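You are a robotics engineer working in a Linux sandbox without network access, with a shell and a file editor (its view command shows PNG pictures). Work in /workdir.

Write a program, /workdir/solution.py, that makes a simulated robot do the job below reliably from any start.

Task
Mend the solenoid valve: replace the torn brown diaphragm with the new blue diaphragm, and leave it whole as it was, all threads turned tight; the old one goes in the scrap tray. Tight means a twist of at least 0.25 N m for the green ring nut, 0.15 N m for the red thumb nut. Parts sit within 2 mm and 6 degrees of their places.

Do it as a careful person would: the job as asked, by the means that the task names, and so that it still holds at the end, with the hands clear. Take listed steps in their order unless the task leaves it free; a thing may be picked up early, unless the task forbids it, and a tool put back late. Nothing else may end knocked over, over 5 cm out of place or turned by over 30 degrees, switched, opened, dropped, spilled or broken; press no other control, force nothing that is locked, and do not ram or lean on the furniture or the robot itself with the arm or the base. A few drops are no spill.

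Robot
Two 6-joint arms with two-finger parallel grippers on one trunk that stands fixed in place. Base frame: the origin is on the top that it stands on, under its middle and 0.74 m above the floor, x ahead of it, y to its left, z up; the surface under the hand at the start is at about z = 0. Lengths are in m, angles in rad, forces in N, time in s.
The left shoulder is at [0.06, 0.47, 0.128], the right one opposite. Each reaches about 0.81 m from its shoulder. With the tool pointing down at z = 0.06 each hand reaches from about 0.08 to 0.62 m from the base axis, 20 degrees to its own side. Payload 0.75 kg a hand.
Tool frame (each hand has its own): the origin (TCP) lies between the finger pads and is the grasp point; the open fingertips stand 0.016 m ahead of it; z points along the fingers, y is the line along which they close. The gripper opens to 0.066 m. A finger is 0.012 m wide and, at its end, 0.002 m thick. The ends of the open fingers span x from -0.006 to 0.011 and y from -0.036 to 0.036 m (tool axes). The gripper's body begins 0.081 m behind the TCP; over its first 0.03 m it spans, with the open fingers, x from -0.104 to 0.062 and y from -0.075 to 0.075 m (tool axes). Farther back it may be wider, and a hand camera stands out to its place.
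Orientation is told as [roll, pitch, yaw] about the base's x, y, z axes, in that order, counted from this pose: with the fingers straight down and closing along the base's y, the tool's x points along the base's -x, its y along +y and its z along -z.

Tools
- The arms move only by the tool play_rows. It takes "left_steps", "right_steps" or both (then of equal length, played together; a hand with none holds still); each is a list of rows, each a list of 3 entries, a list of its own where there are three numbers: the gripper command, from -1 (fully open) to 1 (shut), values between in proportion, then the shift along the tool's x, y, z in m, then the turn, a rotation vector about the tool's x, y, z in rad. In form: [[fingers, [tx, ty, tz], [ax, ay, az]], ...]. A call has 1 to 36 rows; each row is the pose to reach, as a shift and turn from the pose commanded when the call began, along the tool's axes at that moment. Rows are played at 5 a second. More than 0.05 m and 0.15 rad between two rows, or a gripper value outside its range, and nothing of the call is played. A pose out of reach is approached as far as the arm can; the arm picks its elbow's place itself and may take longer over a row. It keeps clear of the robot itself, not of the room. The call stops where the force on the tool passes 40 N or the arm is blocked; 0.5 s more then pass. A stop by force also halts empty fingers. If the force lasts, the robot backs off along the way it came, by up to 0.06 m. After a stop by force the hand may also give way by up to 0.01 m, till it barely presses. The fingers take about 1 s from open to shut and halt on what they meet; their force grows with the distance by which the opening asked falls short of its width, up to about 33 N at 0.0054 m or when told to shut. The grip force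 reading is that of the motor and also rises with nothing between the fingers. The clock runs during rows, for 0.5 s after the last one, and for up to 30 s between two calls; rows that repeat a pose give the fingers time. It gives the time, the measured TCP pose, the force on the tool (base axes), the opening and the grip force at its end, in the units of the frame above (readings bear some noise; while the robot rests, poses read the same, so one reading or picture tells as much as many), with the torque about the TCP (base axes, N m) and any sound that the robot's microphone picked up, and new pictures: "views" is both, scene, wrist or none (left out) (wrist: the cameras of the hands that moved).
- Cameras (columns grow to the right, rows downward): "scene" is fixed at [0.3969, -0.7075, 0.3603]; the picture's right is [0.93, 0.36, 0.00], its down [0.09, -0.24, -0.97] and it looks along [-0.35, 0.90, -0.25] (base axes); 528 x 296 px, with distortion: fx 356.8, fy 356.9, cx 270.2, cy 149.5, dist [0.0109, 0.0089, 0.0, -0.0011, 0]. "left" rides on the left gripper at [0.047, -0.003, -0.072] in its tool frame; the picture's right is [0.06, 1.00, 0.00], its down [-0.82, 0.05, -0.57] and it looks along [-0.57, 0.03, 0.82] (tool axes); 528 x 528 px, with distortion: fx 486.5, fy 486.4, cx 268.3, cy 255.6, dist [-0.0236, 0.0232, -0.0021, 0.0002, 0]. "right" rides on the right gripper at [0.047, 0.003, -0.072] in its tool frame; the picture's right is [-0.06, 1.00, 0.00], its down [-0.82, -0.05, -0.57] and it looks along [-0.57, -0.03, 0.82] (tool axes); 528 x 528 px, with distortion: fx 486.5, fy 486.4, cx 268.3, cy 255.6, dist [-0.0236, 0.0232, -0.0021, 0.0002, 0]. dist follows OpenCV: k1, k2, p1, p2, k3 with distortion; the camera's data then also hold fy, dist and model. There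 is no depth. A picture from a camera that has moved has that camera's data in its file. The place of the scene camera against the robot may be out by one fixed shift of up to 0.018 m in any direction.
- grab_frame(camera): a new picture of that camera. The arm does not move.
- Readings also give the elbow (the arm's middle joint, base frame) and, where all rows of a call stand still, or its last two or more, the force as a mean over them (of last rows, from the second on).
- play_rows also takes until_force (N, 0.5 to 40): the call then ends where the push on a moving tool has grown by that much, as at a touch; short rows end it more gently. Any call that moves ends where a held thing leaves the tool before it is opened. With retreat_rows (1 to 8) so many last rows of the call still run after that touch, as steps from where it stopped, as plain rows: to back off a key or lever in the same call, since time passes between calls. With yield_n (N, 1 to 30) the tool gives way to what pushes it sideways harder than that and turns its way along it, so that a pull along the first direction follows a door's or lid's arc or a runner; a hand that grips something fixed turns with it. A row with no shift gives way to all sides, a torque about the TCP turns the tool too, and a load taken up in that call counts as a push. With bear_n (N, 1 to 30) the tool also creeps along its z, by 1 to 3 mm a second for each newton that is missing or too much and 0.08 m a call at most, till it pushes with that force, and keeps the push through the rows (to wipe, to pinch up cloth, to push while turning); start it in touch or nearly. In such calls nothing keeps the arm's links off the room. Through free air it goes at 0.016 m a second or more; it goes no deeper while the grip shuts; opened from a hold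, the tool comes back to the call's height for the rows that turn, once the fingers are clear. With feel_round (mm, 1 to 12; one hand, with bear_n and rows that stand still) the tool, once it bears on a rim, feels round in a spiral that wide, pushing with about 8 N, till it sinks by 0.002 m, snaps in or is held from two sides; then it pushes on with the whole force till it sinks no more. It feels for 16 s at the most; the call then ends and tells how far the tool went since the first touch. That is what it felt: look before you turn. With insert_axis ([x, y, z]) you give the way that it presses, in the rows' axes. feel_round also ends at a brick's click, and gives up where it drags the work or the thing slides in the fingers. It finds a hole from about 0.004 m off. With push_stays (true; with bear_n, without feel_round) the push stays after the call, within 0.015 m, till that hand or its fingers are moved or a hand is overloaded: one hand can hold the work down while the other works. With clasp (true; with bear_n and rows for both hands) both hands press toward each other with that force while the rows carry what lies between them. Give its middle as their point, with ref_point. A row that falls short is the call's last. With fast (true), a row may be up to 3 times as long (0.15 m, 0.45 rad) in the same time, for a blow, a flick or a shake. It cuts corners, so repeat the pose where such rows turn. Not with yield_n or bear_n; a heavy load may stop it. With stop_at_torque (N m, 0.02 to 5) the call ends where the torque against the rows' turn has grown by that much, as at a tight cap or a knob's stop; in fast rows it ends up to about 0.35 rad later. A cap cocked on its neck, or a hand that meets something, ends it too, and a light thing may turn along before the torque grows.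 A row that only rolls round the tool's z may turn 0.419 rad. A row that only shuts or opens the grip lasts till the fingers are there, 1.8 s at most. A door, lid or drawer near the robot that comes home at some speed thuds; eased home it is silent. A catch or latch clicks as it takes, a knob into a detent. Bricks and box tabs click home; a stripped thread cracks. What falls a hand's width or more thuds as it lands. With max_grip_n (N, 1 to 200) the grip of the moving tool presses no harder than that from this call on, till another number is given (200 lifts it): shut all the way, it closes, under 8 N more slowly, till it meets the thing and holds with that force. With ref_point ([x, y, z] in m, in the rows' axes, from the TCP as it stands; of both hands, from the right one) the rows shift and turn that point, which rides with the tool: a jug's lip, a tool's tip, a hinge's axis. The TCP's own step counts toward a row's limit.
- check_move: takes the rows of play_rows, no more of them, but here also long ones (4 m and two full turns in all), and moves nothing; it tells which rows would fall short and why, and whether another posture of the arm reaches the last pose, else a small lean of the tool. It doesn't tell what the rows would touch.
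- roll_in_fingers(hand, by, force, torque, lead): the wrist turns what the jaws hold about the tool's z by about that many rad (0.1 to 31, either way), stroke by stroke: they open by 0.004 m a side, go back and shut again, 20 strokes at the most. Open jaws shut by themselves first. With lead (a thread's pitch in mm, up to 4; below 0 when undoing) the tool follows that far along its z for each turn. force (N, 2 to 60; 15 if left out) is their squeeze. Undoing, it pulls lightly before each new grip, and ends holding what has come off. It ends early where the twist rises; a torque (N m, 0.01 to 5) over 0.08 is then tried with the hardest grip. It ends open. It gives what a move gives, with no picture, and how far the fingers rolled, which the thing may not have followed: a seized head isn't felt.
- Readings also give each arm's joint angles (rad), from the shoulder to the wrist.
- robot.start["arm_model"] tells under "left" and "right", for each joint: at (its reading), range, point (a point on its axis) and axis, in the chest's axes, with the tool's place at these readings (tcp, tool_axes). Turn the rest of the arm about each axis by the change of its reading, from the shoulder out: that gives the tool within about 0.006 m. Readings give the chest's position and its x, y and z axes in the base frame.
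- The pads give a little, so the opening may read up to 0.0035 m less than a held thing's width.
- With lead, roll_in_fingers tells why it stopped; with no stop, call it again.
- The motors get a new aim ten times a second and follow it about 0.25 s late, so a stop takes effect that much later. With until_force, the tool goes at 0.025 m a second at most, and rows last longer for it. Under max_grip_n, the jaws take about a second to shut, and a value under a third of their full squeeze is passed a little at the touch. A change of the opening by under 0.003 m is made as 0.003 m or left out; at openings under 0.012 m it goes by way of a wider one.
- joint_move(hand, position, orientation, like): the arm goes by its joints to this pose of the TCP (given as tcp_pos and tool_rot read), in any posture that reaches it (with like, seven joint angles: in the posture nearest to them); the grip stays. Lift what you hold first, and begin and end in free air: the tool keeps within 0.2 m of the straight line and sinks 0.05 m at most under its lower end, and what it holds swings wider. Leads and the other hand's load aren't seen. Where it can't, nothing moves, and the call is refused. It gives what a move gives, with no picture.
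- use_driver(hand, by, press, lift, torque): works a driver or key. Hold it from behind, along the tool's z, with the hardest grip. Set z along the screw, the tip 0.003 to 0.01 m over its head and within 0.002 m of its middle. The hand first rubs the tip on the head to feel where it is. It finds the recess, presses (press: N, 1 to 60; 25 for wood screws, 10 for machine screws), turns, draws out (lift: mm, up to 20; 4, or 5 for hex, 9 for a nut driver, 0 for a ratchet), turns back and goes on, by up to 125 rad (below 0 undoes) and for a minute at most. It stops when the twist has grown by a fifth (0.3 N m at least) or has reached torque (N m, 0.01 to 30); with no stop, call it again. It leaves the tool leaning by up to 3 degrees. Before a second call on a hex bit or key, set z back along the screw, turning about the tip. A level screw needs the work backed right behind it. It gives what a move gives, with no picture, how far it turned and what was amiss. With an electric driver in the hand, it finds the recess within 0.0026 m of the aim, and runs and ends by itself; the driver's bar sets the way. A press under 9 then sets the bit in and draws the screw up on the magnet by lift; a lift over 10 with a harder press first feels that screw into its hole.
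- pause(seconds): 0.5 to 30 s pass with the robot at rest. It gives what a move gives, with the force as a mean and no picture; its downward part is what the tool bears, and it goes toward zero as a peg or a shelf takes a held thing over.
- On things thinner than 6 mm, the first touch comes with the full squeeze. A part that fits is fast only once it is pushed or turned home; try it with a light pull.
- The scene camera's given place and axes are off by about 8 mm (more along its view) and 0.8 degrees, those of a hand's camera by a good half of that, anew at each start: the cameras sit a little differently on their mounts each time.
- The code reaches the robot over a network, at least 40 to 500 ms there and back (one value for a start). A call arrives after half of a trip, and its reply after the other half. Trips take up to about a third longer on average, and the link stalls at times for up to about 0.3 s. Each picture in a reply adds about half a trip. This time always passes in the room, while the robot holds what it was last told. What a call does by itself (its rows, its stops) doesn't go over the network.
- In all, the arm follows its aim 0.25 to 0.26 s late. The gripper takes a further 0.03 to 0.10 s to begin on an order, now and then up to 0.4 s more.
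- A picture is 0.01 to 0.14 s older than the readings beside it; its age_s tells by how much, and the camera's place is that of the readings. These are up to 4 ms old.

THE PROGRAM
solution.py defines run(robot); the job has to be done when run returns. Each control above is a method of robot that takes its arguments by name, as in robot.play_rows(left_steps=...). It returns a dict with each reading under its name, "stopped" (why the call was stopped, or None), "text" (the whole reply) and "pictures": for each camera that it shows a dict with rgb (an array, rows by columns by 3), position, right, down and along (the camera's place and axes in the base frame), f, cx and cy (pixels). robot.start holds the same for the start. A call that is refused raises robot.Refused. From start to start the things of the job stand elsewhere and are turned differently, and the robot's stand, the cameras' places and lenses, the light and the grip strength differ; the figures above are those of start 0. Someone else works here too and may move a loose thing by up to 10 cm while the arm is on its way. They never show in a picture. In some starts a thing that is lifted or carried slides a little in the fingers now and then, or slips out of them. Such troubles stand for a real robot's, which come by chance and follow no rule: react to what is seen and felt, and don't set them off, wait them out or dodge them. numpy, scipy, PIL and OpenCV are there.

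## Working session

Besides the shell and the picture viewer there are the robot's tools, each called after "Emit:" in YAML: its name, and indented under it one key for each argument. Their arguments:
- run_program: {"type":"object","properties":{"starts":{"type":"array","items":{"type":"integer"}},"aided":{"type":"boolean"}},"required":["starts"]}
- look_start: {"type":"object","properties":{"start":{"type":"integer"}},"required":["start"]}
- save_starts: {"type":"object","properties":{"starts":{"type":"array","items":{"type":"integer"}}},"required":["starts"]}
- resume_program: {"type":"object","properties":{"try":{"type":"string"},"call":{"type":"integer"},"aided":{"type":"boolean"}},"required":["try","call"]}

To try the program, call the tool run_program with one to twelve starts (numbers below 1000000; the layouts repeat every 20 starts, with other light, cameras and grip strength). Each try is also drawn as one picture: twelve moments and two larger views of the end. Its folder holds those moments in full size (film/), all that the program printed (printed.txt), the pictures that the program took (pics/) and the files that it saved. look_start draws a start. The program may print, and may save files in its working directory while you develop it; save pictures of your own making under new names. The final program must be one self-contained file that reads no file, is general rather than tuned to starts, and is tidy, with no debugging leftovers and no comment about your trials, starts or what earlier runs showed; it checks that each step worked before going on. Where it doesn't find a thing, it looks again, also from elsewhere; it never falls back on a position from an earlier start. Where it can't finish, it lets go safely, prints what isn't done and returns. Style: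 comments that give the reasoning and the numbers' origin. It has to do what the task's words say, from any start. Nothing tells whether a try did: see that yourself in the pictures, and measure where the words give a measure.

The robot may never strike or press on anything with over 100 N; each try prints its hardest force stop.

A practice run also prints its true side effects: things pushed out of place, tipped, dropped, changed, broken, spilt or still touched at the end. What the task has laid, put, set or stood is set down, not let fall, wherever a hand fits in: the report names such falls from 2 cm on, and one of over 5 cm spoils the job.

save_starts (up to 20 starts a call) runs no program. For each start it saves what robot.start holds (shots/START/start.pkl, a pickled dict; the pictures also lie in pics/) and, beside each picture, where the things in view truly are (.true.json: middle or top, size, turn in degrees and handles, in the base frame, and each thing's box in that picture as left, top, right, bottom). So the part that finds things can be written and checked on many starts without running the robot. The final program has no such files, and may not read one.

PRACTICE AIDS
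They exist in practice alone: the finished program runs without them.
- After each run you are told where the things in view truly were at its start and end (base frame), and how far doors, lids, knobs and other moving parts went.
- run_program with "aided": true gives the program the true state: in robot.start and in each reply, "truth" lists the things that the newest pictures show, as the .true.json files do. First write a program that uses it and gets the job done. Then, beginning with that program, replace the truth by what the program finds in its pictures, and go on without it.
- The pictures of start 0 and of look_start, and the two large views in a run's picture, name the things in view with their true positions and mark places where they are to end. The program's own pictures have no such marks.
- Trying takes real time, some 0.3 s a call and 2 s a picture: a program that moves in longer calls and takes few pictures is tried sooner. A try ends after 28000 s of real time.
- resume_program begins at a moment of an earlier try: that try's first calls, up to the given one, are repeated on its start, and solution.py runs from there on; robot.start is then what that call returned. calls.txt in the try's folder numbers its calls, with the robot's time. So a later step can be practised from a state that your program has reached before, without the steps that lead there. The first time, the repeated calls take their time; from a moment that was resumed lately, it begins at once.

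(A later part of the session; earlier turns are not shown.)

```bash
cd /workdir; mkdir -p tmp; python -c "
import pickle,json,numpy as np
from PIL import Image
ims=[]
for s in range(20):
    d=pickle.load(open(f'shots/{s}/start.pkl','rb'))
    ims.append(d['pictures']['scene']['rgb'])
    t=json.load(open(f'shots/{s}/pics/000_scene.true.json'))
    print(s, d['pictures']['scene']['position'], d['left_tcp_pos'], d['right_tcp_pos'], d['chest position'] if 'chest position' in d else '')
    for o in (t if isinstance(t,list) else t.get('things',t)): print('    ',o)
Image.fromarray(np.vstack([np.hstack(ims[i*3:i*3+3]) for i in range(4)])).save('tmp/a.png')
"
```

```text
0 [ 0.3969 -0.7075  0.3603] [0.3083, 0.1756, 0.2821] [0.2738, -0.0972, 0.2816] [-0.0002, 0.0, 0.1279]
     {'name': 'new blue diaphragm', 'centre': [0.134, -0.232, 0.013], 'size': [0.044, 0.044, 0.026], 'yaw': -95.0, 'tilt': 0, 'foot_top_z': [0.0, 0.026], 'box': [216, 255, 242, 278]}
     {'name': 'grey valve bonnet', 'centre': [0.15, 0.0, 0.097], 'size': [0.052, 0.052, 0.071], 'yaw': 90.0, 'tilt': 0, 'foot_top_z': [0.061, 0.132], 'box': [273, 175, 291, 188]}
     {'name': 'solenoid coil', 'centre': [0.15, 0.009, 0.11], 'size': [0.052, 0.031, 0.026], 'yaw': 90.0, 'tilt': 0, 'foot_top_z': [0.097, 0.123], 'box': [275, 162, 291, 177]}
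     {'name': 'green ring nut', 'centre': [0.15, 0.0, 0.065], 'size': [0.061, 0.061, 0.018], 'yaw': 90.0, 'tilt': 0, 'foot_top_z': [0.056, 0.074], 'box': [269, 182, 296, 198]}
     {'name': 'red thumb nut', 'centre': [0.15, 0.0, 0.13], 'size': [0.025, 0.024, 0.013], 'yaw': 90.0, 'tilt': 0, 'foot_top_z': [0.123, 0.136], 'box': [278, 157, 289, 165]}
     {'name': 'scrap tray', 'centre': [0.112, 0.259, 0.018], 'size': [0.12, 0.11, 0.035], 'yaw': 74.0, 'tilt': 0, 'foot_top_z': [0.0, 0.035], 'box': [273, 158, 324, 186]}
1 [-0.277  -0.6233  0.4246] [0.3218, 0.1487, 0.2813] [0.2722, -0.1016, 0.2816] [0.0, -0.0001, 0.1279]
     {'name': 'new blue diaphragm', 'centre': [0.289, 0.274, 0.013], 'size': [0.044, 0.044, 0.026], 'yaw': 39.0, 'tilt': 0, 'foot_top_z': [0.0, 0.026], 'box': [234, 157, 247, 167]}
     {'name': 'grey valve bonnet', 'centre': [0.25, 0.0, 0.097], 'size': [0.052, 0.052, 0.071], 'yaw': -90.0, 'tilt': 0, 'foot_top_z': [0.061, 0.132], 'box': [278, 166, 293, 177]}
     {'name': 'solenoid coil', 'centre': [0.25, -0.009, 0.11], 'size': [0.052, 0.031, 0.026], 'yaw': -90.0, 'tilt': 0, 'foot_top_z': [0.097, 0.123], 'box': [278, 154, 296, 168]}
     {'name': 'green ring nut', 'centre': [0.25, 0.0, 0.065], 'size': [0.061, 0.061, 0.018], 'yaw': -90.0, 'tilt': 0, 'foot_top_z': [0.056, 0.074], 'box': [273, 171, 297, 185]}
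     {'name': 'red thumb nut', 'centre': [0.25, 0.0, 0.13], 'size': [0.025, 0.024, 0.013], 'yaw': -90.0, 'tilt': 0, 'foot_top_z': [0.123, 0.136], 'box': [281, 150, 291, 158]}
     {'name': 'scrap tray', 'top': [0.139, -0.252, 0.004], 'size': [0.108, 0.098], 'yaw': -56.0}
     {'name': 'leaflet', 'centre': [0.513, -0.024, 0.133], 'size': [0.42, 0.193, 0.265], 'yaw': -110.0, 'tilt': 0, 'foot_top_z': [0.0, 0.265], 'box': [301, 78, 440, 218]}
     {'name': 'scrap tray', 'centre': [0.139, -0.252, 0.018], 'size': [0.12, 0.11, 0.035], 'yaw': -56.0, 'tilt': 0, 'foot_top_z': [0.0, 0.035], 'box': [286, 231, 361, 293]}
2 [-0.3616 -0.4562  0.4248] [0.2958, 0.196, 0.283] [0.2788, -0.0815, 0.2809] [-0.0001, 0.0003, 0.128]
     {'name': 'new blue diaphragm', 'centre': [0.324, 0.136, 0.013], 'size': [0.044, 0.044, 0.026], 'yaw': -22.0, 'tilt': 0, 'foot_top_z': [0.0, 0.026]}
     {'name': 'grey valve bonnet', 'centre': [0.2, 0.05, 0.097], 'size': [0.052, 0.052, 0.071], 'yaw': -90.0, 'tilt': 0, 'foot_top_z': [0.061, 0.132], 'box': [255, 196, 274, 210]}
     {'name': 'solenoid coil', 'centre': [0.2, 0.041, 0.11], 'size': [0.052, 0.031, 0.026], 'yaw': -90.0, 'tilt': 0, 'foot_top_z': [0.097, 0.123], 'box': [256, 182, 279, 199]}
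     {'name': 'green ring nut', 'centre': [0.2, 0.05, 0.065], 'size': [0.061, 0.061, 0.018], 'yaw': -90.0, 'tilt': 0, 'foot_top_z': [0.056, 0.074], 'box': [250, 202, 278, 220]}
     {'name': 'red thumb nut', 'centre': [0.2, 0.05, 0.13], 'size': [0.025, 0.024, 0.013], 'yaw': -90.0, 'tilt': 0, 'foot_top_z': [0.123, 0.136], 'box': [259, 176, 270, 186]}
     {'name': 'scrap tray', 'top': [0.25, -0.178, 0.004], 'size': [0.108, 0.098], 'yaw': -71.0}
     {'name': 'scrap tray', 'centre': [0.25, -0.178, 0.018], 'size': [0.12, 0.11, 0.035], 'yaw': -71.0, 'tilt': 0, 'foot_top_z': [0.0, 0.035], 'box': [336, 232, 410, 291]}
     {'name': 'leaflet', 'centre': [0.532, -0.066, 0.133], 'size': [0.42, 0.193, 0.265], 'yaw': -104.0, 'tilt': 0, 'foot_top_z': [0.0, 0.265], 'box': [302, 87, 496, 250]}
3 [ 0.1307 -0.779   0.3794] [0.324, 0.265, 0.2829] [0.2877, -0.0417, 0.2814] [0.0, 0.0001, 0.1279]
     {'name': 'new blue diaphragm', 'centre': [0.185, 0.276, 0.013], 'size': [0.044, 0.044, 0.026], 'yaw': -102.0, 'tilt': 0, 'foot_top_z': [0.0, 0.026], 'box': [273, 153, 282, 163]}
     {'name': 'grey valve bonnet', 'centre': [0.2, 0.05, 0.097], 'size': [0.052, 0.052, 0.071], 'yaw': -90.0, 'tilt': 0, 'foot_top_z': [0.061, 0.132], 'box': [282, 154, 297, 166]}
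     {'name': 'solenoid coil', 'centre': [0.2, 0.041, 0.11], 'size': [0.052, 0.031, 0.026], 'yaw': -90.0, 'tilt': 0, 'foot_top_z': [0.097, 0.123], 'box': [283, 144, 296, 157]}
     {'name': 'green ring nut', 'centre': [0.2, 0.05, 0.065], 'size': [0.061, 0.061, 0.018], 'yaw': -90.0, 'tilt': 0, 'foot_top_z': [0.056, 0.074], 'box': [278, 160, 300, 173]}
     {'name': 'red thumb nut', 'centre': [0.2, 0.05, 0.13], 'size': [0.025, 0.024, 0.013], 'yaw': -90.0, 'tilt': 0, 'foot_top_z': [0.123, 0.136], 'box': [285, 139, 295, 146]}
     {'name': 'scrap tray', 'top': [0.198, -0.231, 0.004], 'size': [0.108, 0.098], 'yaw': -113.0}
     {'name': 'leaflet', 'centre': [0.457, 0.063, 0.133], 'size': [0.42, 0.193, 0.265], 'yaw': -80.0, 'tilt': 0, 'foot_top_z': [0.0, 0.265], 'box': [323, 82, 474, 229]}
     {'name': 'scrap tray', 'centre': [0.198, -0.231, 0.018], 'size': [0.12, 0.11, 0.035], 'yaw': -113.0, 'tilt': 0, 'foot_top_z': [0.0, 0.035], 'box': [260, 214, 332, 273]}
4 [0.0889 0.871  0.4025] [0.4021, 0.4367, 0.2835] [0.3003, -0.4701, 0.3253] [0.0001, -0.0, 0.1279]
     {'name': 'new blue diaphragm', 'centre': [0.137, 0.047, 0.013], 'size': [0.044, 0.044, 0.026], 'yaw': -46.0, 'tilt': 0, 'foot_top_z': [0.0, 0.026], 'box': [303, 218, 323, 233]}
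     {'name': 'grey valve bonnet', 'centre': [0.3, 0.15, 0.097], 'size': [0.052, 0.052, 0.071], 'yaw': -90.0, 'tilt': 0, 'foot_top_z': [0.061, 0.132], 'box': [221, 200, 241, 215]}
     {'name': 'solenoid coil', 'centre': [0.3, 0.141, 0.11], 'size': [0.052, 0.031, 0.026], 'yaw': -90.0, 'tilt': 0, 'foot_top_z': [0.097, 0.123], 'box': [222, 185, 239, 203]}
     {'name': 'green ring nut', 'centre': [0.3, 0.15, 0.065], 'size': [0.061, 0.061, 0.018], 'yaw': -90.0, 'tilt': 0, 'foot_top_z': [0.056, 0.074], 'box': [216, 206, 246, 224]}
     {'name': 'red thumb nut', 'centre': [0.3, 0.15, 0.13], 'size': [0.025, 0.024, 0.013], 'yaw': -90.0, 'tilt': 0, 'foot_top_z': [0.123, 0.136], 'box': [224, 180, 236, 190]}
     {'name': 'valve box', 'centre': [0.715, 0.65, 0.065], 'size': [0.17, 0.11, 0.13], 'yaw': -96.0, 'tilt': 0, 'foot_top_z': [0.0, 0.13]}
     {'name': 'leaflet', 'centre': [0.621, 0.097, 0.133], 'size': [0.42, 0.193, 0.265], 'yaw': -96.0, 'tilt': 0, 'foot_top_z': [0.0, 0.265], 'box': [-2, 96, 185, 272]}
5 [-0.4335  0.5426  0.3504] [0.2864, 0.306, 0.3055] [0.3002, -0.4697, 0.3252] [-0.0002, 0.0001, 0.1281]
     {'name': 'new blue diaphragm', 'centre': [0.14, 0.049, 0.013], 'size': [0.044, 0.044, 0.026], 'yaw': -165.0, 'tilt': 0, 'foot_top_z': [0.0, 0.026], 'box': [291, 237, 313, 255]}
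     {'name': 'grey valve bonnet', 'centre': [0.3, 0.15, 0.097], 'size': [0.052, 0.052, 0.071], 'yaw': -90.0, 'tilt': 0, 'foot_top_z': [0.061, 0.132], 'box': [208, 193, 227, 207]}
     {'name': 'solenoid coil', 'centre': [0.3, 0.141, 0.11], 'size': [0.052, 0.031, 0.026], 'yaw': -90.0, 'tilt': 0, 'foot_top_z': [0.097, 0.123], 'box': [209, 180, 232, 196]}
     {'name': 'green ring nut', 'centre': [0.3, 0.15, 0.065], 'size': [0.061, 0.061, 0.018], 'yaw': -90.0, 'tilt': 0, 'foot_top_z': [0.056, 0.074], 'box': [204, 201, 232, 217]}
     {'name': 'red thumb nut', 'centre': [0.3, 0.15, 0.13], 'size': [0.025, 0.024, 0.013], 'yaw': -90.0, 'tilt': 0, 'foot_top_z': [0.123, 0.136], 'box': [211, 174, 223, 183]}
     {'name': 'leaflet', 'centre': [0.487, 0.041, 0.133], 'size': [0.42, 0.193, 0.265], 'yaw': -91.0, 'tilt': 0, 'foot_top_z': [0.0, 0.265], 'box': [128, 102, 303, 233]}
6 [ 0.6328 -0.5984  0.5339] [0.299, 0.1908, 0.3066] [0.2724, -0.1007, 0.2816] [0.0001, 0.0001, 0.128]
     {'name': 'new blue diaphragm', 'centre': [0.231, -0.167, 0.013], 'size': [0.044, 0.044, 0.026], 'yaw': 92.0, 'tilt': 0, 'foot_top_z': [0.0, 0.026], 'box': [251, 252, 275, 272]}
     {'name': 'grey valve bonnet', 'centre': [0.1, 0.0, 0.097], 'size': [0.052, 0.052, 0.071], 'yaw': 90.0, 'tilt': 0, 'foot_top_z': [0.061, 0.132], 'box': [259, 165, 277, 179]}
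     {'name': 'solenoid coil', 'centre': [0.1, 0.009, 0.11], 'size': [0.052, 0.031, 0.026], 'yaw': 90.0, 'tilt': 0, 'foot_top_z': [0.097, 0.123], 'box': [260, 151, 279, 169]}
     {'name': 'green ring nut', 'centre': [0.1, 0.0, 0.065], 'size': [0.061, 0.061, 0.018], 'yaw': 90.0, 'tilt': 0, 'foot_top_z': [0.056, 0.074], 'box': [255, 171, 281, 188]}
     {'name': 'red thumb nut', 'centre': [0.1, 0.0, 0.13], 'size': [0.025, 0.024, 0.013], 'yaw': 90.0, 'tilt': 0, 'foot_top_z': [0.123, 0.136], 'box': [262, 148, 273, 158]}
     {'name': 'scrap tray', 'centre': [0.092, 0.25, 0.018], 'size': [0.12, 0.11, 0.035], 'yaw': 106.0, 'tilt': 0, 'foot_top_z': [0.0, 0.035], 'box': [299, 140, 349, 175]}
7 [-0.4415 -0.4579  0.5219] [0.2772, 0.0875, 0.2814] [0.2963, -0.1934, 0.2833] [-0.0, -0.0, 0.1281]
     {'name': 'new blue diaphragm', 'centre': [0.246, 0.247, 0.013], 'size': [0.044, 0.044, 0.026], 'yaw': -46.0, 'tilt': 0, 'foot_top_z': [0.0, 0.026], 'box': [199, 166, 215, 178]}
     {'name': 'grey valve bonnet', 'centre': [0.2, -0.05, 0.097], 'size': [0.052, 0.052, 0.071], 'yaw': -90.0, 'tilt': 0, 'foot_top_z': [0.061, 0.132], 'box': [281, 181, 300, 196]}
     {'name': 'solenoid coil', 'centre': [0.2, -0.059, 0.11], 'size': [0.052, 0.031, 0.026], 'yaw': -90.0, 'tilt': 0, 'foot_top_z': [0.097, 0.123], 'box': [283, 168, 306, 185]}
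     {'name': 'green ring nut', 'centre': [0.2, -0.05, 0.065], 'size': [0.061, 0.061, 0.018], 'yaw': -90.0, 'tilt': 0, 'foot_top_z': [0.056, 0.074], 'box': [276, 187, 304, 205]}
     {'name': 'red thumb nut', 'centre': [0.2, -0.05, 0.13], 'size': [0.025, 0.024, 0.013], 'yaw': -90.0, 'tilt': 0, 'foot_top_z': [0.123, 0.136], 'box': [285, 163, 297, 173]}
     {'name': 'scrap tray', 'top': [0.274, -0.266, 0.004], 'size': [0.108, 0.098], 'yaw': -128.0}
     {'name': 'leaflet', 'centre': [0.475, 0.085, 0.133], 'size': [0.42, 0.193, 0.265], 'yaw': -107.0, 'tilt': 0, 'foot_top_z': [0.0, 0.265], 'box': [236, 60, 383, 201]}
     {'name': 'scrap tray', 'centre': [0.274, -0.266, 0.018], 'size': [0.12, 0.11, 0.035], 'yaw': -128.0, 'tilt': 0, 'foot_top_z': [0.0, 0.035], 'box': [360, 205, 438, 259]}
8 [-0.1227 -0.7685  0.4473] [0.2924, 0.2011, 0.2831] [0.2728, -0.1002, 0.2814] [0.0, 0.0, 0.1277]
     {'name': 'new blue diaphragm', 'centre': [0.075, 0.18, 0.013], 'size': [0.044, 0.044, 0.026], 'yaw': 34.0, 'tilt': 0, 'foot_top_z': [0.0, 0.026], 'box': [193, 178, 207, 191]}
     {'name': 'grey valve bonnet', 'centre': [0.3, 0.05, 0.097], 'size': [0.052, 0.052, 0.071], 'yaw': -90.0, 'tilt': 0, 'foot_top_z': [0.061, 0.132], 'box': [291, 158, 307, 170]}
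     {'name': 'solenoid coil', 'centre': [0.3, 0.041, 0.11], 'size': [0.052, 0.031, 0.026], 'yaw': -90.0, 'tilt': 0, 'foot_top_z': [0.097, 0.123], 'box': [292, 146, 309, 161]}
     {'name': 'green ring nut', 'centre': [0.3, 0.05, 0.065], 'size': [0.061, 0.061, 0.018], 'yaw': -90.0, 'tilt': 0, 'foot_top_z': [0.056, 0.074], 'box': [287, 164, 310, 178]}
     {'name': 'red thumb nut', 'centre': [0.3, 0.05, 0.13], 'size': [0.025, 0.024, 0.013], 'yaw': -90.0, 'tilt': 0, 'foot_top_z': [0.123, 0.136], 'box': [295, 141, 305, 150]}
     {'name': 'scrap tray', 'top': [0.302, -0.174, 0.004], 'size': [0.108, 0.098], 'yaw': -80.0}
     {'name': 'scrap tray', 'centre': [0.302, -0.174, 0.018], 'size': [0.12, 0.11, 0.035], 'yaw': -80.0, 'tilt': 0, 'foot_top_z': [0.0, 0.035], 'box': [346, 206, 390, 261]}
     {'name': 'leaflet', 'centre': [0.661, -0.05, 0.133], 'size': [0.42, 0.193, 0.265], 'yaw': -93.0, 'tilt': 0, 'foot_top_z': [0.0, 0.265], 'box': [362, 73, 541, 234]}
9 [0.7028 0.6305 0.4245] [0.2692, 0.394, 0.2833] [0.3002, -0.4699, 0.3253] [-0.0002, -0.0001, 0.1279]
     {'name': 'new blue diaphragm', 'centre': [0.109, -0.155, 0.013], 'size': [0.044, 0.044, 0.026], 'yaw': -118.0, 'tilt': 0, 'foot_top_z': [0.0, 0.026], 'box': [231, 184, 247, 196]}
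     {'name': 'grey valve bonnet', 'centre': [0.15, 0.1, 0.097], 'size': [0.052, 0.052, 0.071], 'yaw': 90.0, 'tilt': 0, 'foot_top_z': [0.061, 0.132], 'box': [287, 191, 306, 205]}
     {'name': 'solenoid coil', 'centre': [0.15, 0.109, 0.11], 'size': [0.052, 0.031, 0.026], 'yaw': 90.0, 'tilt': 0, 'foot_top_z': [0.097, 0.123], 'box': [289, 177, 311, 195]}
     {'name': 'green ring nut', 'centre': [0.15, 0.1, 0.065], 'size': [0.061, 0.061, 0.018], 'yaw': 90.0, 'tilt': 0, 'foot_top_z': [0.056, 0.074], 'box': [283, 198, 311, 216]}
     {'name': 'red thumb nut', 'centre': [0.15, 0.1, 0.13], 'size': [0.025, 0.024, 0.013], 'yaw': 90.0, 'tilt': 0, 'foot_top_z': [0.123, 0.136], 'box': [291, 172, 303, 182]}
     {'name': 'scrap tray', 'top': [0.015, 0.251, 0.004], 'size': [0.108, 0.098], 'yaw': 91.0}
     {'name': 'scrap tray', 'centre': [0.015, 0.251, 0.018], 'size': [0.12, 0.11, 0.035], 'yaw': 91.0, 'tilt': 0, 'foot_top_z': [0.0, 0.035], 'box': [356, 207, 435, 258]}
10 [-0.7547 -0.7172  0.4197] [0.3113, 0.1707, 0.2827] [0.2711, -0.1043, 0.2819] [-0.0001, 0.0001, 0.128]
     {'name': 'new blue diaphragm', 'centre': [0.131, 0.183, 0.013], 'size': [0.044, 0.044, 0.026], 'yaw': 63.0, 'tilt': 0, 'foot_top_z': [0.0, 0.026], 'box': [224, 195, 232, 205]}
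     {'name': 'grey valve bonnet', 'centre': [0.3, 0.05, 0.097], 'size': [0.052, 0.052, 0.071], 'yaw': -90.0, 'tilt': 0, 'foot_top_z': [0.061, 0.132], 'box': [288, 171, 301, 180]}
     {'name': 'solenoid coil', 'centre': [0.3, 0.041, 0.11], 'size': [0.052, 0.031, 0.026], 'yaw': -90.0, 'tilt': 0, 'foot_top_z': [0.097, 0.123], 'box': [289, 163, 304, 173]}
     {'name': 'green ring nut', 'centre': [0.3, 0.05, 0.065], 'size': [0.061, 0.061, 0.018], 'yaw': -90.0, 'tilt': 0, 'foot_top_z': [0.056, 0.074], 'box': [286, 177, 303, 186]}
     {'name': 'red thumb nut', 'centre': [0.3, 0.05, 0.13], 'size': [0.025, 0.024, 0.013], 'yaw': -90.0, 'tilt': 0, 'foot_top_z': [0.123, 0.136], 'box': [291, 159, 298, 164]}
     {'name': 'scrap tray', 'top': [0.392, -0.192, 0.004], 'size': [0.108, 0.098], 'yaw': -121.0}
     {'name': 'scrap tray', 'centre': [0.392, -0.192, 0.018], 'size': [0.12, 0.11, 0.035], 'yaw': -121.0, 'tilt': 0, 'foot_top_z': [0.0, 0.035], 'box': [348, 190, 398, 215]}
     {'name': 'leaflet', 'centre': [0.615, 0.165, 0.133], 'size': [0.42, 0.193, 0.265], 'yaw': -102.0, 'tilt': 0, 'foot_top_z': [0.0, 0.265], 'box': [269, 108, 373, 191]}
11 [-0.4633  0.4366  0.5426] [0.2721, 0.1025, 0.2822] [0.3119, -0.1689, 0.2821] [-0.0, -0.0, 0.128]
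     {'name': 'new blue diaphragm', 'centre': [0.259, 0.254, 0.013], 'size': [0.044, 0.044, 0.026], 'yaw': 42.0, 'tilt': 0, 'foot_top_z': [0.0, 0.026], 'box': [94, 244, 117, 263]}
     {'name': 'grey valve bonnet', 'centre': [0.15, 0.0, 0.097], 'size': [0.052, 0.052, 0.071], 'yaw': -90.0, 'tilt': 0, 'foot_top_z': [0.061, 0.132], 'box': [227, 193, 246, 208]}
     {'name': 'solenoid coil', 'centre': [0.15, -0.009, 0.11], 'size': [0.052, 0.031, 0.026], 'yaw': -90.0, 'tilt': 0, 'foot_top_z': [0.097, 0.123], 'box': [227, 179, 250, 198]}
     {'name': 'green ring nut', 'centre': [0.15, 0.0, 0.065], 'size': [0.061, 0.061, 0.018], 'yaw': -90.0, 'tilt': 0, 'foot_top_z': [0.056, 0.074], 'box': [222, 198, 250, 218]}
     {'name': 'red thumb nut', 'centre': [0.15, 0.0, 0.13], 'size': [0.025, 0.024, 0.013], 'yaw': -90.0, 'tilt': 0, 'foot_top_z': [0.123, 0.136], 'box': [229, 175, 241, 186]}
     {'name': 'scrap tray', 'top': [0.108, -0.244, 0.004], 'size': [0.108, 0.098], 'yaw': -59.0}
     {'name': 'leaflet', 'centre': [0.502, 0.001, 0.133], 'size': [0.42, 0.193, 0.265], 'yaw': -77.0, 'tilt': 0, 'foot_top_z': [0.0, 0.265], 'box': [62, 66, 237, 221]}
     {'name': 'scrap tray', 'centre': [0.108, -0.244, 0.018], 'size': [0.12, 0.11, 0.035], 'yaw': -59.0, 'tilt': 0, 'foot_top_z': [0.0, 0.035], 'box': [299, 176, 350, 216]}
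     {'name': 'silicone grease tub', 'centre': [0.555, -0.44, 0.03], 'size': [0.074, 0.074, 0.06], 'yaw': -75.0, 'tilt': 0, 'foot_top_z': [0.0, 0.06], 'box': [259, 112, 279, 136]}
12 [-0.5512 -0.4359  0.3936] [0.2754, 0.0918, 0.2819] [0.3252, -0.1409, 0.2818] [-0.0, -0.0002, 0.128]
     {'name': 'new blue diaphragm', 'centre': [0.114, 0.223, 0.013], 'size': [0.044, 0.044, 0.026], 'yaw': -132.0, 'tilt': 0, 'foot_top_z': [0.0, 0.026], 'box': [193, 197, 211, 211]}
     {'name': 'grey valve bonnet', 'centre': [0.25, 0.0, 0.097], 'size': [0.052, 0.052, 0.071], 'yaw': -90.0, 'tilt': 0, 'foot_top_z': [0.061, 0.132], 'box': [301, 173, 318, 185]}
     {'name': 'solenoid coil', 'centre': [0.25, -0.009, 0.11], 'size': [0.052, 0.031, 0.026], 'yaw': -90.0, 'tilt': 0, 'foot_top_z': [0.097, 0.123], 'box': [302, 161, 324, 175]}
     {'name': 'green ring nut', 'centre': [0.25, 0.0, 0.065], 'size': [0.061, 0.061, 0.018], 'yaw': -90.0, 'tilt': 0, 'foot_top_z': [0.056, 0.074], 'box': [297, 179, 321, 194]}
     {'name': 'red thumb nut', 'centre': [0.25, 0.0, 0.13], 'size': [0.025, 0.024, 0.013], 'yaw': -90.0, 'tilt': 0, 'foot_top_z': [0.123, 0.136], 'box': [304, 156, 315, 163]}
     {'name': 'scrap tray', 'centre': [0.222, -0.262, 0.018], 'size': [0.12, 0.11, 0.035], 'yaw': -60.0, 'tilt': 0, 'foot_top_z': [0.0, 0.035], 'box': [380, 218, 456, 261]}
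     {'name': 'leaflet', 'centre': [0.581, -0.11, 0.133], 'size': [0.42, 0.193, 0.265], 'yaw': -105.0, 'tilt': 0, 'foot_top_z': [0.0, 0.265], 'box': [322, 85, 493, 214]}
13 [-0.4137 -0.7468  0.4952] [0.3198, 0.3074, 0.3409] [0.3003, -0.4699, 0.3259] [0.0001, -0.0001, 0.1279]
     {'name': 'new blue diaphragm', 'centre': [0.137, 0.185, 0.013], 'size': [0.044, 0.044, 0.026], 'yaw': -6.0, 'tilt': 0, 'foot_top_z': [0.0, 0.026], 'box': [191, 204, 204, 215]}
     {'name': 'grey valve bonnet', 'centre': [0.3, 0.15, 0.097], 'size': [0.052, 0.052, 0.071], 'yaw': -90.0, 'tilt': 0, 'foot_top_z': [0.061, 0.132], 'box': [241, 171, 255, 181]}
     {'name': 'solenoid coil', 'centre': [0.3, 0.141, 0.11], 'size': [0.052, 0.031, 0.026], 'yaw': -90.0, 'tilt': 0, 'foot_top_z': [0.097, 0.123], 'box': [242, 162, 256, 173]}
     {'name': 'green ring nut', 'centre': [0.3, 0.15, 0.065], 'size': [0.061, 0.061, 0.018], 'yaw': -90.0, 'tilt': 0, 'foot_top_z': [0.056, 0.074], 'box': [238, 176, 258, 187]}
     {'name': 'red thumb nut', 'centre': [0.3, 0.15, 0.13], 'size': [0.025, 0.024, 0.013], 'yaw': -90.0, 'tilt': 0, 'foot_top_z': [0.123, 0.136], 'box': [243, 158, 251, 164]}
     {'name': 'scrap tray', 'top': [0.228, -0.108, 0.004], 'size': [0.108, 0.098], 'yaw': -81.0}
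     {'name': 'leaflet', 'centre': [0.517, 0.281, 0.133], 'size': [0.42, 0.193, 0.265], 'yaw': -99.0, 'tilt': 0, 'foot_top_z': [0.0, 0.265], 'box': [223, 94, 330, 199]}
14 [-0.2914  0.6195  0.4289] [0.2942, 0.1983, 0.3093] [0.274, -0.0958, 0.3054] [0.0001, -0.0002, 0.1281]
     {'name': 'new blue diaphragm', 'centre': [0.126, 0.172, 0.013], 'size': [0.044, 0.044, 0.026], 'yaw': -66.0, 'tilt': 0, 'foot_top_z': [0.0, 0.026], 'box': [242, 253, 266, 275]}
     {'name': 'grey valve bonnet', 'centre': [0.3, 0.05, 0.097], 'size': [0.052, 0.052, 0.071], 'yaw': -90.0, 'tilt': 0, 'foot_top_z': [0.061, 0.132], 'box': [224, 175, 242, 189]}
     {'name': 'solenoid coil', 'centre': [0.3, 0.041, 0.11], 'size': [0.052, 0.031, 0.026], 'yaw': -90.0, 'tilt': 0, 'foot_top_z': [0.097, 0.123], 'box': [226, 162, 246, 178]}
     {'name': 'green ring nut', 'centre': [0.3, 0.05, 0.065], 'size': [0.061, 0.061, 0.018], 'yaw': -90.0, 'tilt': 0, 'foot_top_z': [0.056, 0.074], 'box': [220, 182, 247, 198]}
     {'name': 'red thumb nut', 'centre': [0.3, 0.05, 0.13], 'size': [0.025, 0.024, 0.013], 'yaw': -90.0, 'tilt': 0, 'foot_top_z': [0.123, 0.136], 'box': [227, 158, 239, 167]}
     {'name': 'scrap tray', 'top': [0.305, -0.177, 0.004], 'size': [0.108, 0.098], 'yaw': -90.0}
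     {'name': 'scrap tray', 'centre': [0.305, -0.177, 0.018], 'size': [0.12, 0.11, 0.035], 'yaw': -90.0, 'tilt': 0, 'foot_top_z': [0.0, 0.035], 'box': [264, 163, 320, 196]}
15 [0.806  0.6616 0.3841] [0.3319, 0.2557, 0.2822] [0.281, -0.0721, 0.2812] [0.0, -0.0, 0.1281]
     {'name': 'new blue diaphragm', 'centre': [0.321, -0.021, 0.013], 'size': [0.044, 0.044, 0.026], 'yaw': 176.0, 'tilt': 0, 'foot_top_z': [0.0, 0.026], 'box': [218, 212, 238, 228]}
     {'name': 'grey valve bonnet', 'centre': [0.15, 0.0, 0.097], 'size': [0.052, 0.052, 0.071], 'yaw': 90.0, 'tilt': 0, 'foot_top_z': [0.061, 0.132], 'box': [283, 169, 300, 182]}
     {'name': 'solenoid coil', 'centre': [0.15, 0.009, 0.11], 'size': [0.052, 0.031, 0.026], 'yaw': 90.0, 'tilt': 0, 'foot_top_z': [0.097, 0.123], 'box': [284, 158, 304, 172]}
     {'name': 'green ring nut', 'centre': [0.15, 0.0, 0.065], 'size': [0.061, 0.061, 0.018], 'yaw': 90.0, 'tilt': 0, 'foot_top_z': [0.056, 0.074], 'box': [278, 177, 304, 191]}
     {'name': 'red thumb nut', 'centre': [0.15, 0.0, 0.13], 'size': [0.025, 0.024, 0.013], 'yaw': 90.0, 'tilt': 0, 'foot_top_z': [0.123, 0.136], 'box': [287, 153, 297, 161]}
     {'name': 'scrap tray', 'top': [0.134, 0.251, 0.004], 'size': [0.108, 0.098], 'yaw': 78.0}
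     {'name': 'scrap tray', 'centre': [0.134, 0.251, 0.018], 'size': [0.12, 0.11, 0.035], 'yaw': 78.0, 'tilt': 0, 'foot_top_z': [0.0, 0.035], 'box': [343, 212, 425, 262]}
16 [0.7318 1.0142 0.411 ] [0.3155, 0.1626, 0.2826] [0.2704, -0.1059, 0.2813] [-0.0001, 0.0, 0.1279]
     {'name': 'new blue diaphragm', 'centre': [0.196, -0.224, 0.013], 'size': [0.044, 0.044, 0.026], 'yaw': 38.0, 'tilt': 0, 'foot_top_z': [0.0, 0.026], 'box': [228, 183, 241, 192]}
     {'name': 'grey valve bonnet', 'centre': [0.15, 0.0, 0.097], 'size': [0.052, 0.052, 0.071], 'yaw': 90.0, 'tilt': 0, 'foot_top_z': [0.061, 0.132], 'box': [272, 176, 285, 186]}
     {'name': 'solenoid coil', 'centre': [0.15, 0.009, 0.11], 'size': [0.052, 0.031, 0.026], 'yaw': 90.0, 'tilt': 0, 'foot_top_z': [0.097, 0.123], 'box': [273, 167, 286, 177]}
     {'name': 'green ring nut', 'centre': [0.15, 0.0, 0.065], 'size': [0.061, 0.061, 0.018], 'yaw': 90.0, 'tilt': 0, 'foot_top_z': [0.056, 0.074], 'box': [269, 182, 288, 192]}
     {'name': 'red thumb nut', 'centre': [0.15, 0.0, 0.13], 'size': [0.025, 0.024, 0.013], 'yaw': 90.0, 'tilt': 0, 'foot_top_z': [0.123, 0.136], 'box': [273, 163, 283, 168]}
     {'name': 'scrap tray', 'centre': [0.09, 0.229, 0.018], 'size': [0.12, 0.11, 0.035], 'yaw': 118.0, 'tilt': 0, 'foot_top_z': [0.0, 0.035], 'box': [313, 206, 371, 239]}
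17 [-0.3653  0.5322  0.5257] [0.329, 0.323, 0.2829] [0.2851, -0.0546, 0.2809] [-0.0001, -0.0001, 0.128]
     {'name': 'new blue diaphragm', 'centre': [0.156, 0.188, 0.013], 'size': [0.044, 0.044, 0.026], 'yaw': -114.0, 'tilt': 0, 'foot_top_z': [0.0, 0.026], 'box': [213, 246, 236, 266]}
     {'name': 'grey valve bonnet', 'centre': [0.25, 0.1, 0.097], 'size': [0.052, 0.052, 0.071], 'yaw': -90.0, 'tilt': 0, 'foot_top_z': [0.061, 0.132], 'box': [222, 182, 241, 197]}
     {'name': 'solenoid coil', 'centre': [0.25, 0.091, 0.11], 'size': [0.052, 0.031, 0.026], 'yaw': -90.0, 'tilt': 0, 'foot_top_z': [0.097, 0.123], 'box': [223, 168, 246, 187]}
     {'name': 'green ring nut', 'centre': [0.25, 0.1, 0.065], 'size': [0.061, 0.061, 0.018], 'yaw': -90.0, 'tilt': 0, 'foot_top_z': [0.056, 0.074], 'box': [218, 187, 246, 206]}
     {'name': 'red thumb nut', 'centre': [0.25, 0.1, 0.13], 'size': [0.025, 0.024, 0.013], 'yaw': -90.0, 'tilt': 0, 'foot_top_z': [0.123, 0.136], 'box': [225, 164, 236, 175]}
     {'name': 'scrap tray', 'top': [0.238, -0.171, 0.004], 'size': [0.108, 0.098], 'yaw': -76.0}
     {'name': 'scrap tray', 'centre': [0.238, -0.171, 0.018], 'size': [0.12, 0.11, 0.035], 'yaw': -76.0, 'tilt': 0, 'foot_top_z': [0.0, 0.035], 'box': [290, 159, 347, 199]}
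     {'name': 'leaflet', 'centre': [0.498, 0.13, 0.133], 'size': [0.42, 0.193, 0.265], 'yaw': -80.0, 'tilt': 0, 'foot_top_z': [0.0, 0.265], 'box': [62, 65, 248, 234]}
18 [-0.3295  0.5857  0.4036] [0.3075, 0.1776, 0.3109] [0.2728, -0.0998, 0.2817] [-0.0001, -0.0, 0.1281]
     {'name': 'new blue diaphragm', 'centre': [0.154, 0.166, 0.013], 'size': [0.044, 0.044, 0.026], 'yaw': 133.0, 'tilt': 0, 'foot_top_z': [0.0, 0.026], 'box': [203, 247, 228, 267]}
     {'name': 'grey valve bonnet', 'centre': [0.3, 0.05, 0.097], 'size': [0.052, 0.052, 0.071], 'yaw': -90.0, 'tilt': 0, 'foot_top_z': [0.061, 0.132], 'box': [198, 176, 217, 190]}
     {'name': 'solenoid coil', 'centre': [0.3, 0.041, 0.11], 'size': [0.052, 0.031, 0.026], 'yaw': -90.0, 'tilt': 0, 'foot_top_z': [0.097, 0.123], 'box': [199, 163, 220, 179]}
     {'name': 'green ring nut', 'centre': [0.3, 0.05, 0.065], 'size': [0.061, 0.061, 0.018], 'yaw': -90.0, 'tilt': 0, 'foot_top_z': [0.056, 0.074], 'box': [194, 182, 222, 199]}
     {'name': 'red thumb nut', 'centre': [0.3, 0.05, 0.13], 'size': [0.025, 0.024, 0.013], 'yaw': -90.0, 'tilt': 0, 'foot_top_z': [0.123, 0.136], 'box': [201, 158, 213, 167]}
     {'name': 'scrap tray', 'centre': [0.236, -0.166, 0.018], 'size': [0.12, 0.11, 0.035], 'yaw': -111.0, 'tilt': 0, 'foot_top_z': [0.0, 0.035], 'box': [259, 173, 320, 206]}
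     {'name': 'leaflet', 'centre': [0.673, -0.084, 0.133], 'size': [0.42, 0.193, 0.265], 'yaw': -84.0, 'tilt': 0, 'foot_top_z': [0.0, 0.265], 'box': [73, 73, 227, 197]}
19 [-0.605  -0.7206  0.6424] [0.3143, 0.1639, 0.2819] [0.2614, -0.1272, 0.3146] [-0.0, -0.0001, 0.1283]
     {'name': 'new blue diaphragm', 'centre': [0.198, 0.253, 0.013], 'size': [0.044, 0.044, 0.026], 'yaw': 81.0, 'tilt': 0, 'foot_top_z': [0.0, 0.026], 'box': [244, 157, 250, 167]}
     {'name': 'grey valve bonnet', 'centre': [0.25, 0.0, 0.097], 'size': [0.052, 0.052, 0.071], 'yaw': -90.0, 'tilt': 0, 'foot_top_z': [0.061, 0.132], 'box': [303, 159, 316, 168]}
     {'name': 'solenoid coil', 'centre': [0.25, -0.009, 0.11], 'size': [0.052, 0.031, 0.026], 'yaw': -90.0, 'tilt': 0, 'foot_top_z': [0.097, 0.123], 'box': [304, 150, 320, 161]}
     {'name': 'green ring nut', 'centre': [0.25, 0.0, 0.065], 'size': [0.061, 0.061, 0.018], 'yaw': -90.0, 'tilt': 0, 'foot_top_z': [0.056, 0.074], 'box': [299, 162, 319, 175]}
     {'name': 'red thumb nut', 'centre': [0.25, 0.0, 0.13], 'size': [0.025, 0.024, 0.013], 'yaw': -90.0, 'tilt': 0, 'foot_top_z': [0.123, 0.136], 'box': [306, 145, 315, 152]}
     {'name': 'scrap tray', 'top': [0.137, -0.237, 0.004], 'size': [0.108, 0.098], 'yaw': -82.0}
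     {'name': 'leaflet', 'centre': [0.524, 0.022, 0.133], 'size': [0.42, 0.193, 0.265], 'yaw': -103.0, 'tilt': 0, 'foot_top_z': [0.0, 0.265], 'box': [300, 76, 417, 190]}
     {'name': 'scrap tray', 'centre': [0.137, -0.237, 0.018], 'size': [0.12, 0.11, 0.035], 'yaw': -82.0, 'tilt': 0, 'foot_top_z': [0.0, 0.035], 'box': [317, 206, 378, 252]}
```

View /workdir/tmp/a.png

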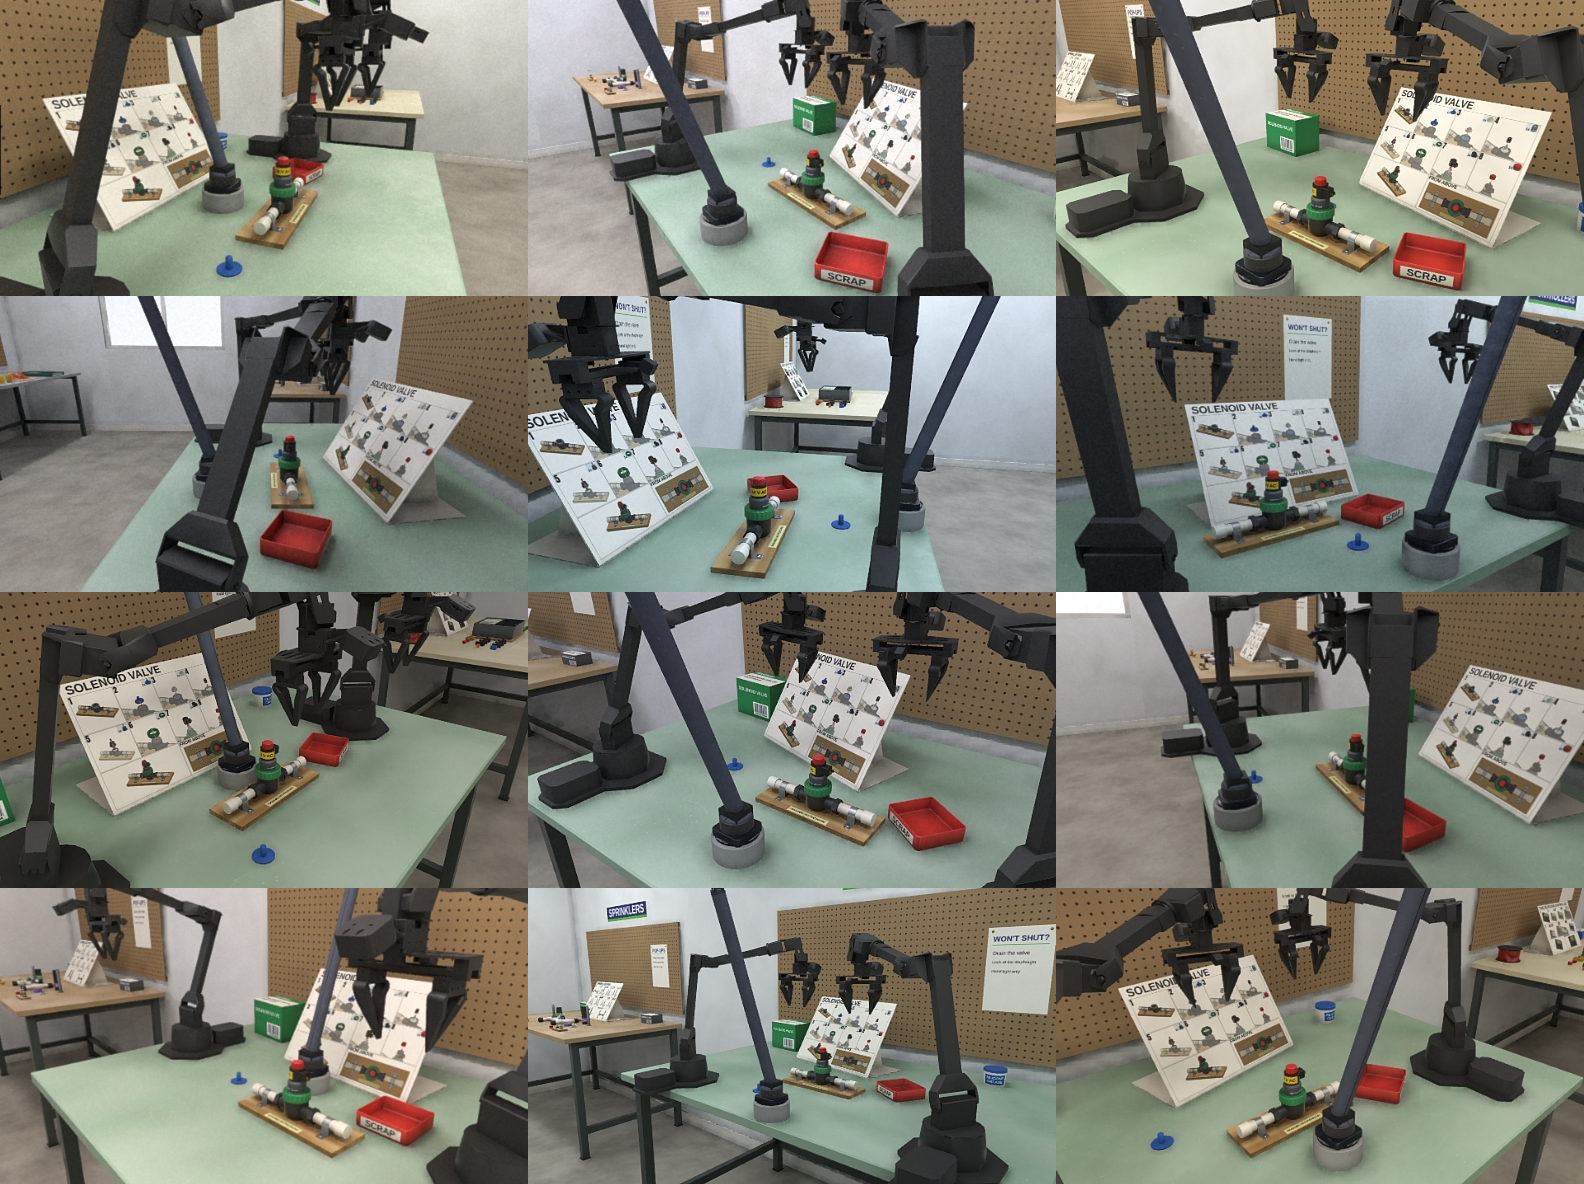

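```bash
cd /workdir; python -c "
import pickle,json,numpy as np
from PIL import Image
ims=[]
for s in [1,3,5,11,17,19]:
    d=pickle.load(open(f'shots/{s}/start.pkl','rb'))
    ims.append(d['pictures']['left']['rgb'][::-1,::-1]);ims.append(d['pictures']['right']['rgb'][::-1,::-1])
Image.fromarray(np.vstack([np.hstack(ims[i*4:i*4+4]) for i in range(3)])).resize((1584,1188)).save('tmp/a.png')
"; python - <<'E'
import json,glob
names={}
for f in glob.glob('/workdir/shots/*/pics/*.true.json'):
    for o in json.load(open(f))['things']:
        names.setdefault(o['name'],[]).append((f.split('/')[3],o.get('centre'),o.get('size'),o.get('yaw')))
for n in names:
    print(n,len(names[n]))
    if n in('valve box','silicone grease tub','leaflet'):
        for v in sorted(set(map(str,names[n]))): print('   ',v)
E
```

```text
new blue diaphragm 60
grey valve bonnet 60
solenoid coil 60
green ring nut 60
red thumb nut 60
scrap tray 90
leaflet 42
    ('1', [0.513, -0.024, 0.133], [0.42, 0.193, 0.265], -110.0)
    ('10', [0.615, 0.165, 0.133], [0.42, 0.193, 0.265], -102.0)
    ('11', [0.502, 0.001, 0.133], [0.42, 0.193, 0.265], -77.0)
    ('12', [0.581, -0.11, 0.133], [0.42, 0.193, 0.265], -105.0)
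    ('13', [0.517, 0.281, 0.133], [0.42, 0.193, 0.265], -99.0)
    ('17', [0.498, 0.13, 0.133], [0.42, 0.193, 0.265], -80.0)
    ('18', [0.673, -0.084, 0.133], [0.42, 0.193, 0.265], -84.0)
    ('19', [0.524, 0.022, 0.133], [0.42, 0.193, 0.265], -103.0)
    ('2', [0.532, -0.066, 0.133], [0.42, 0.193, 0.265], -104.0)
    ('3', [0.457, 0.063, 0.133], [0.42, 0.193, 0.265], -80.0)
    ('4', [0.621, 0.097, 0.133], [0.42, 0.193, 0.265], -96.0)
    ('5', [0.487, 0.041, 0.133], [0.42, 0.193, 0.265], -91.0)
    ('7', [0.475, 0.085, 0.133], [0.42, 0.193, 0.265], -107.0)
    ('8', [0.661, -0.05, 0.133], [0.42, 0.193, 0.265], -93.0)
silicone grease tub 3
    ('11', [0.555, -0.44, 0.03], [0.074, 0.074, 0.06], -75.0)
valve box 3
    ('4', [0.715, 0.65, 0.065], [0.17, 0.11, 0.13], -96.0)
```

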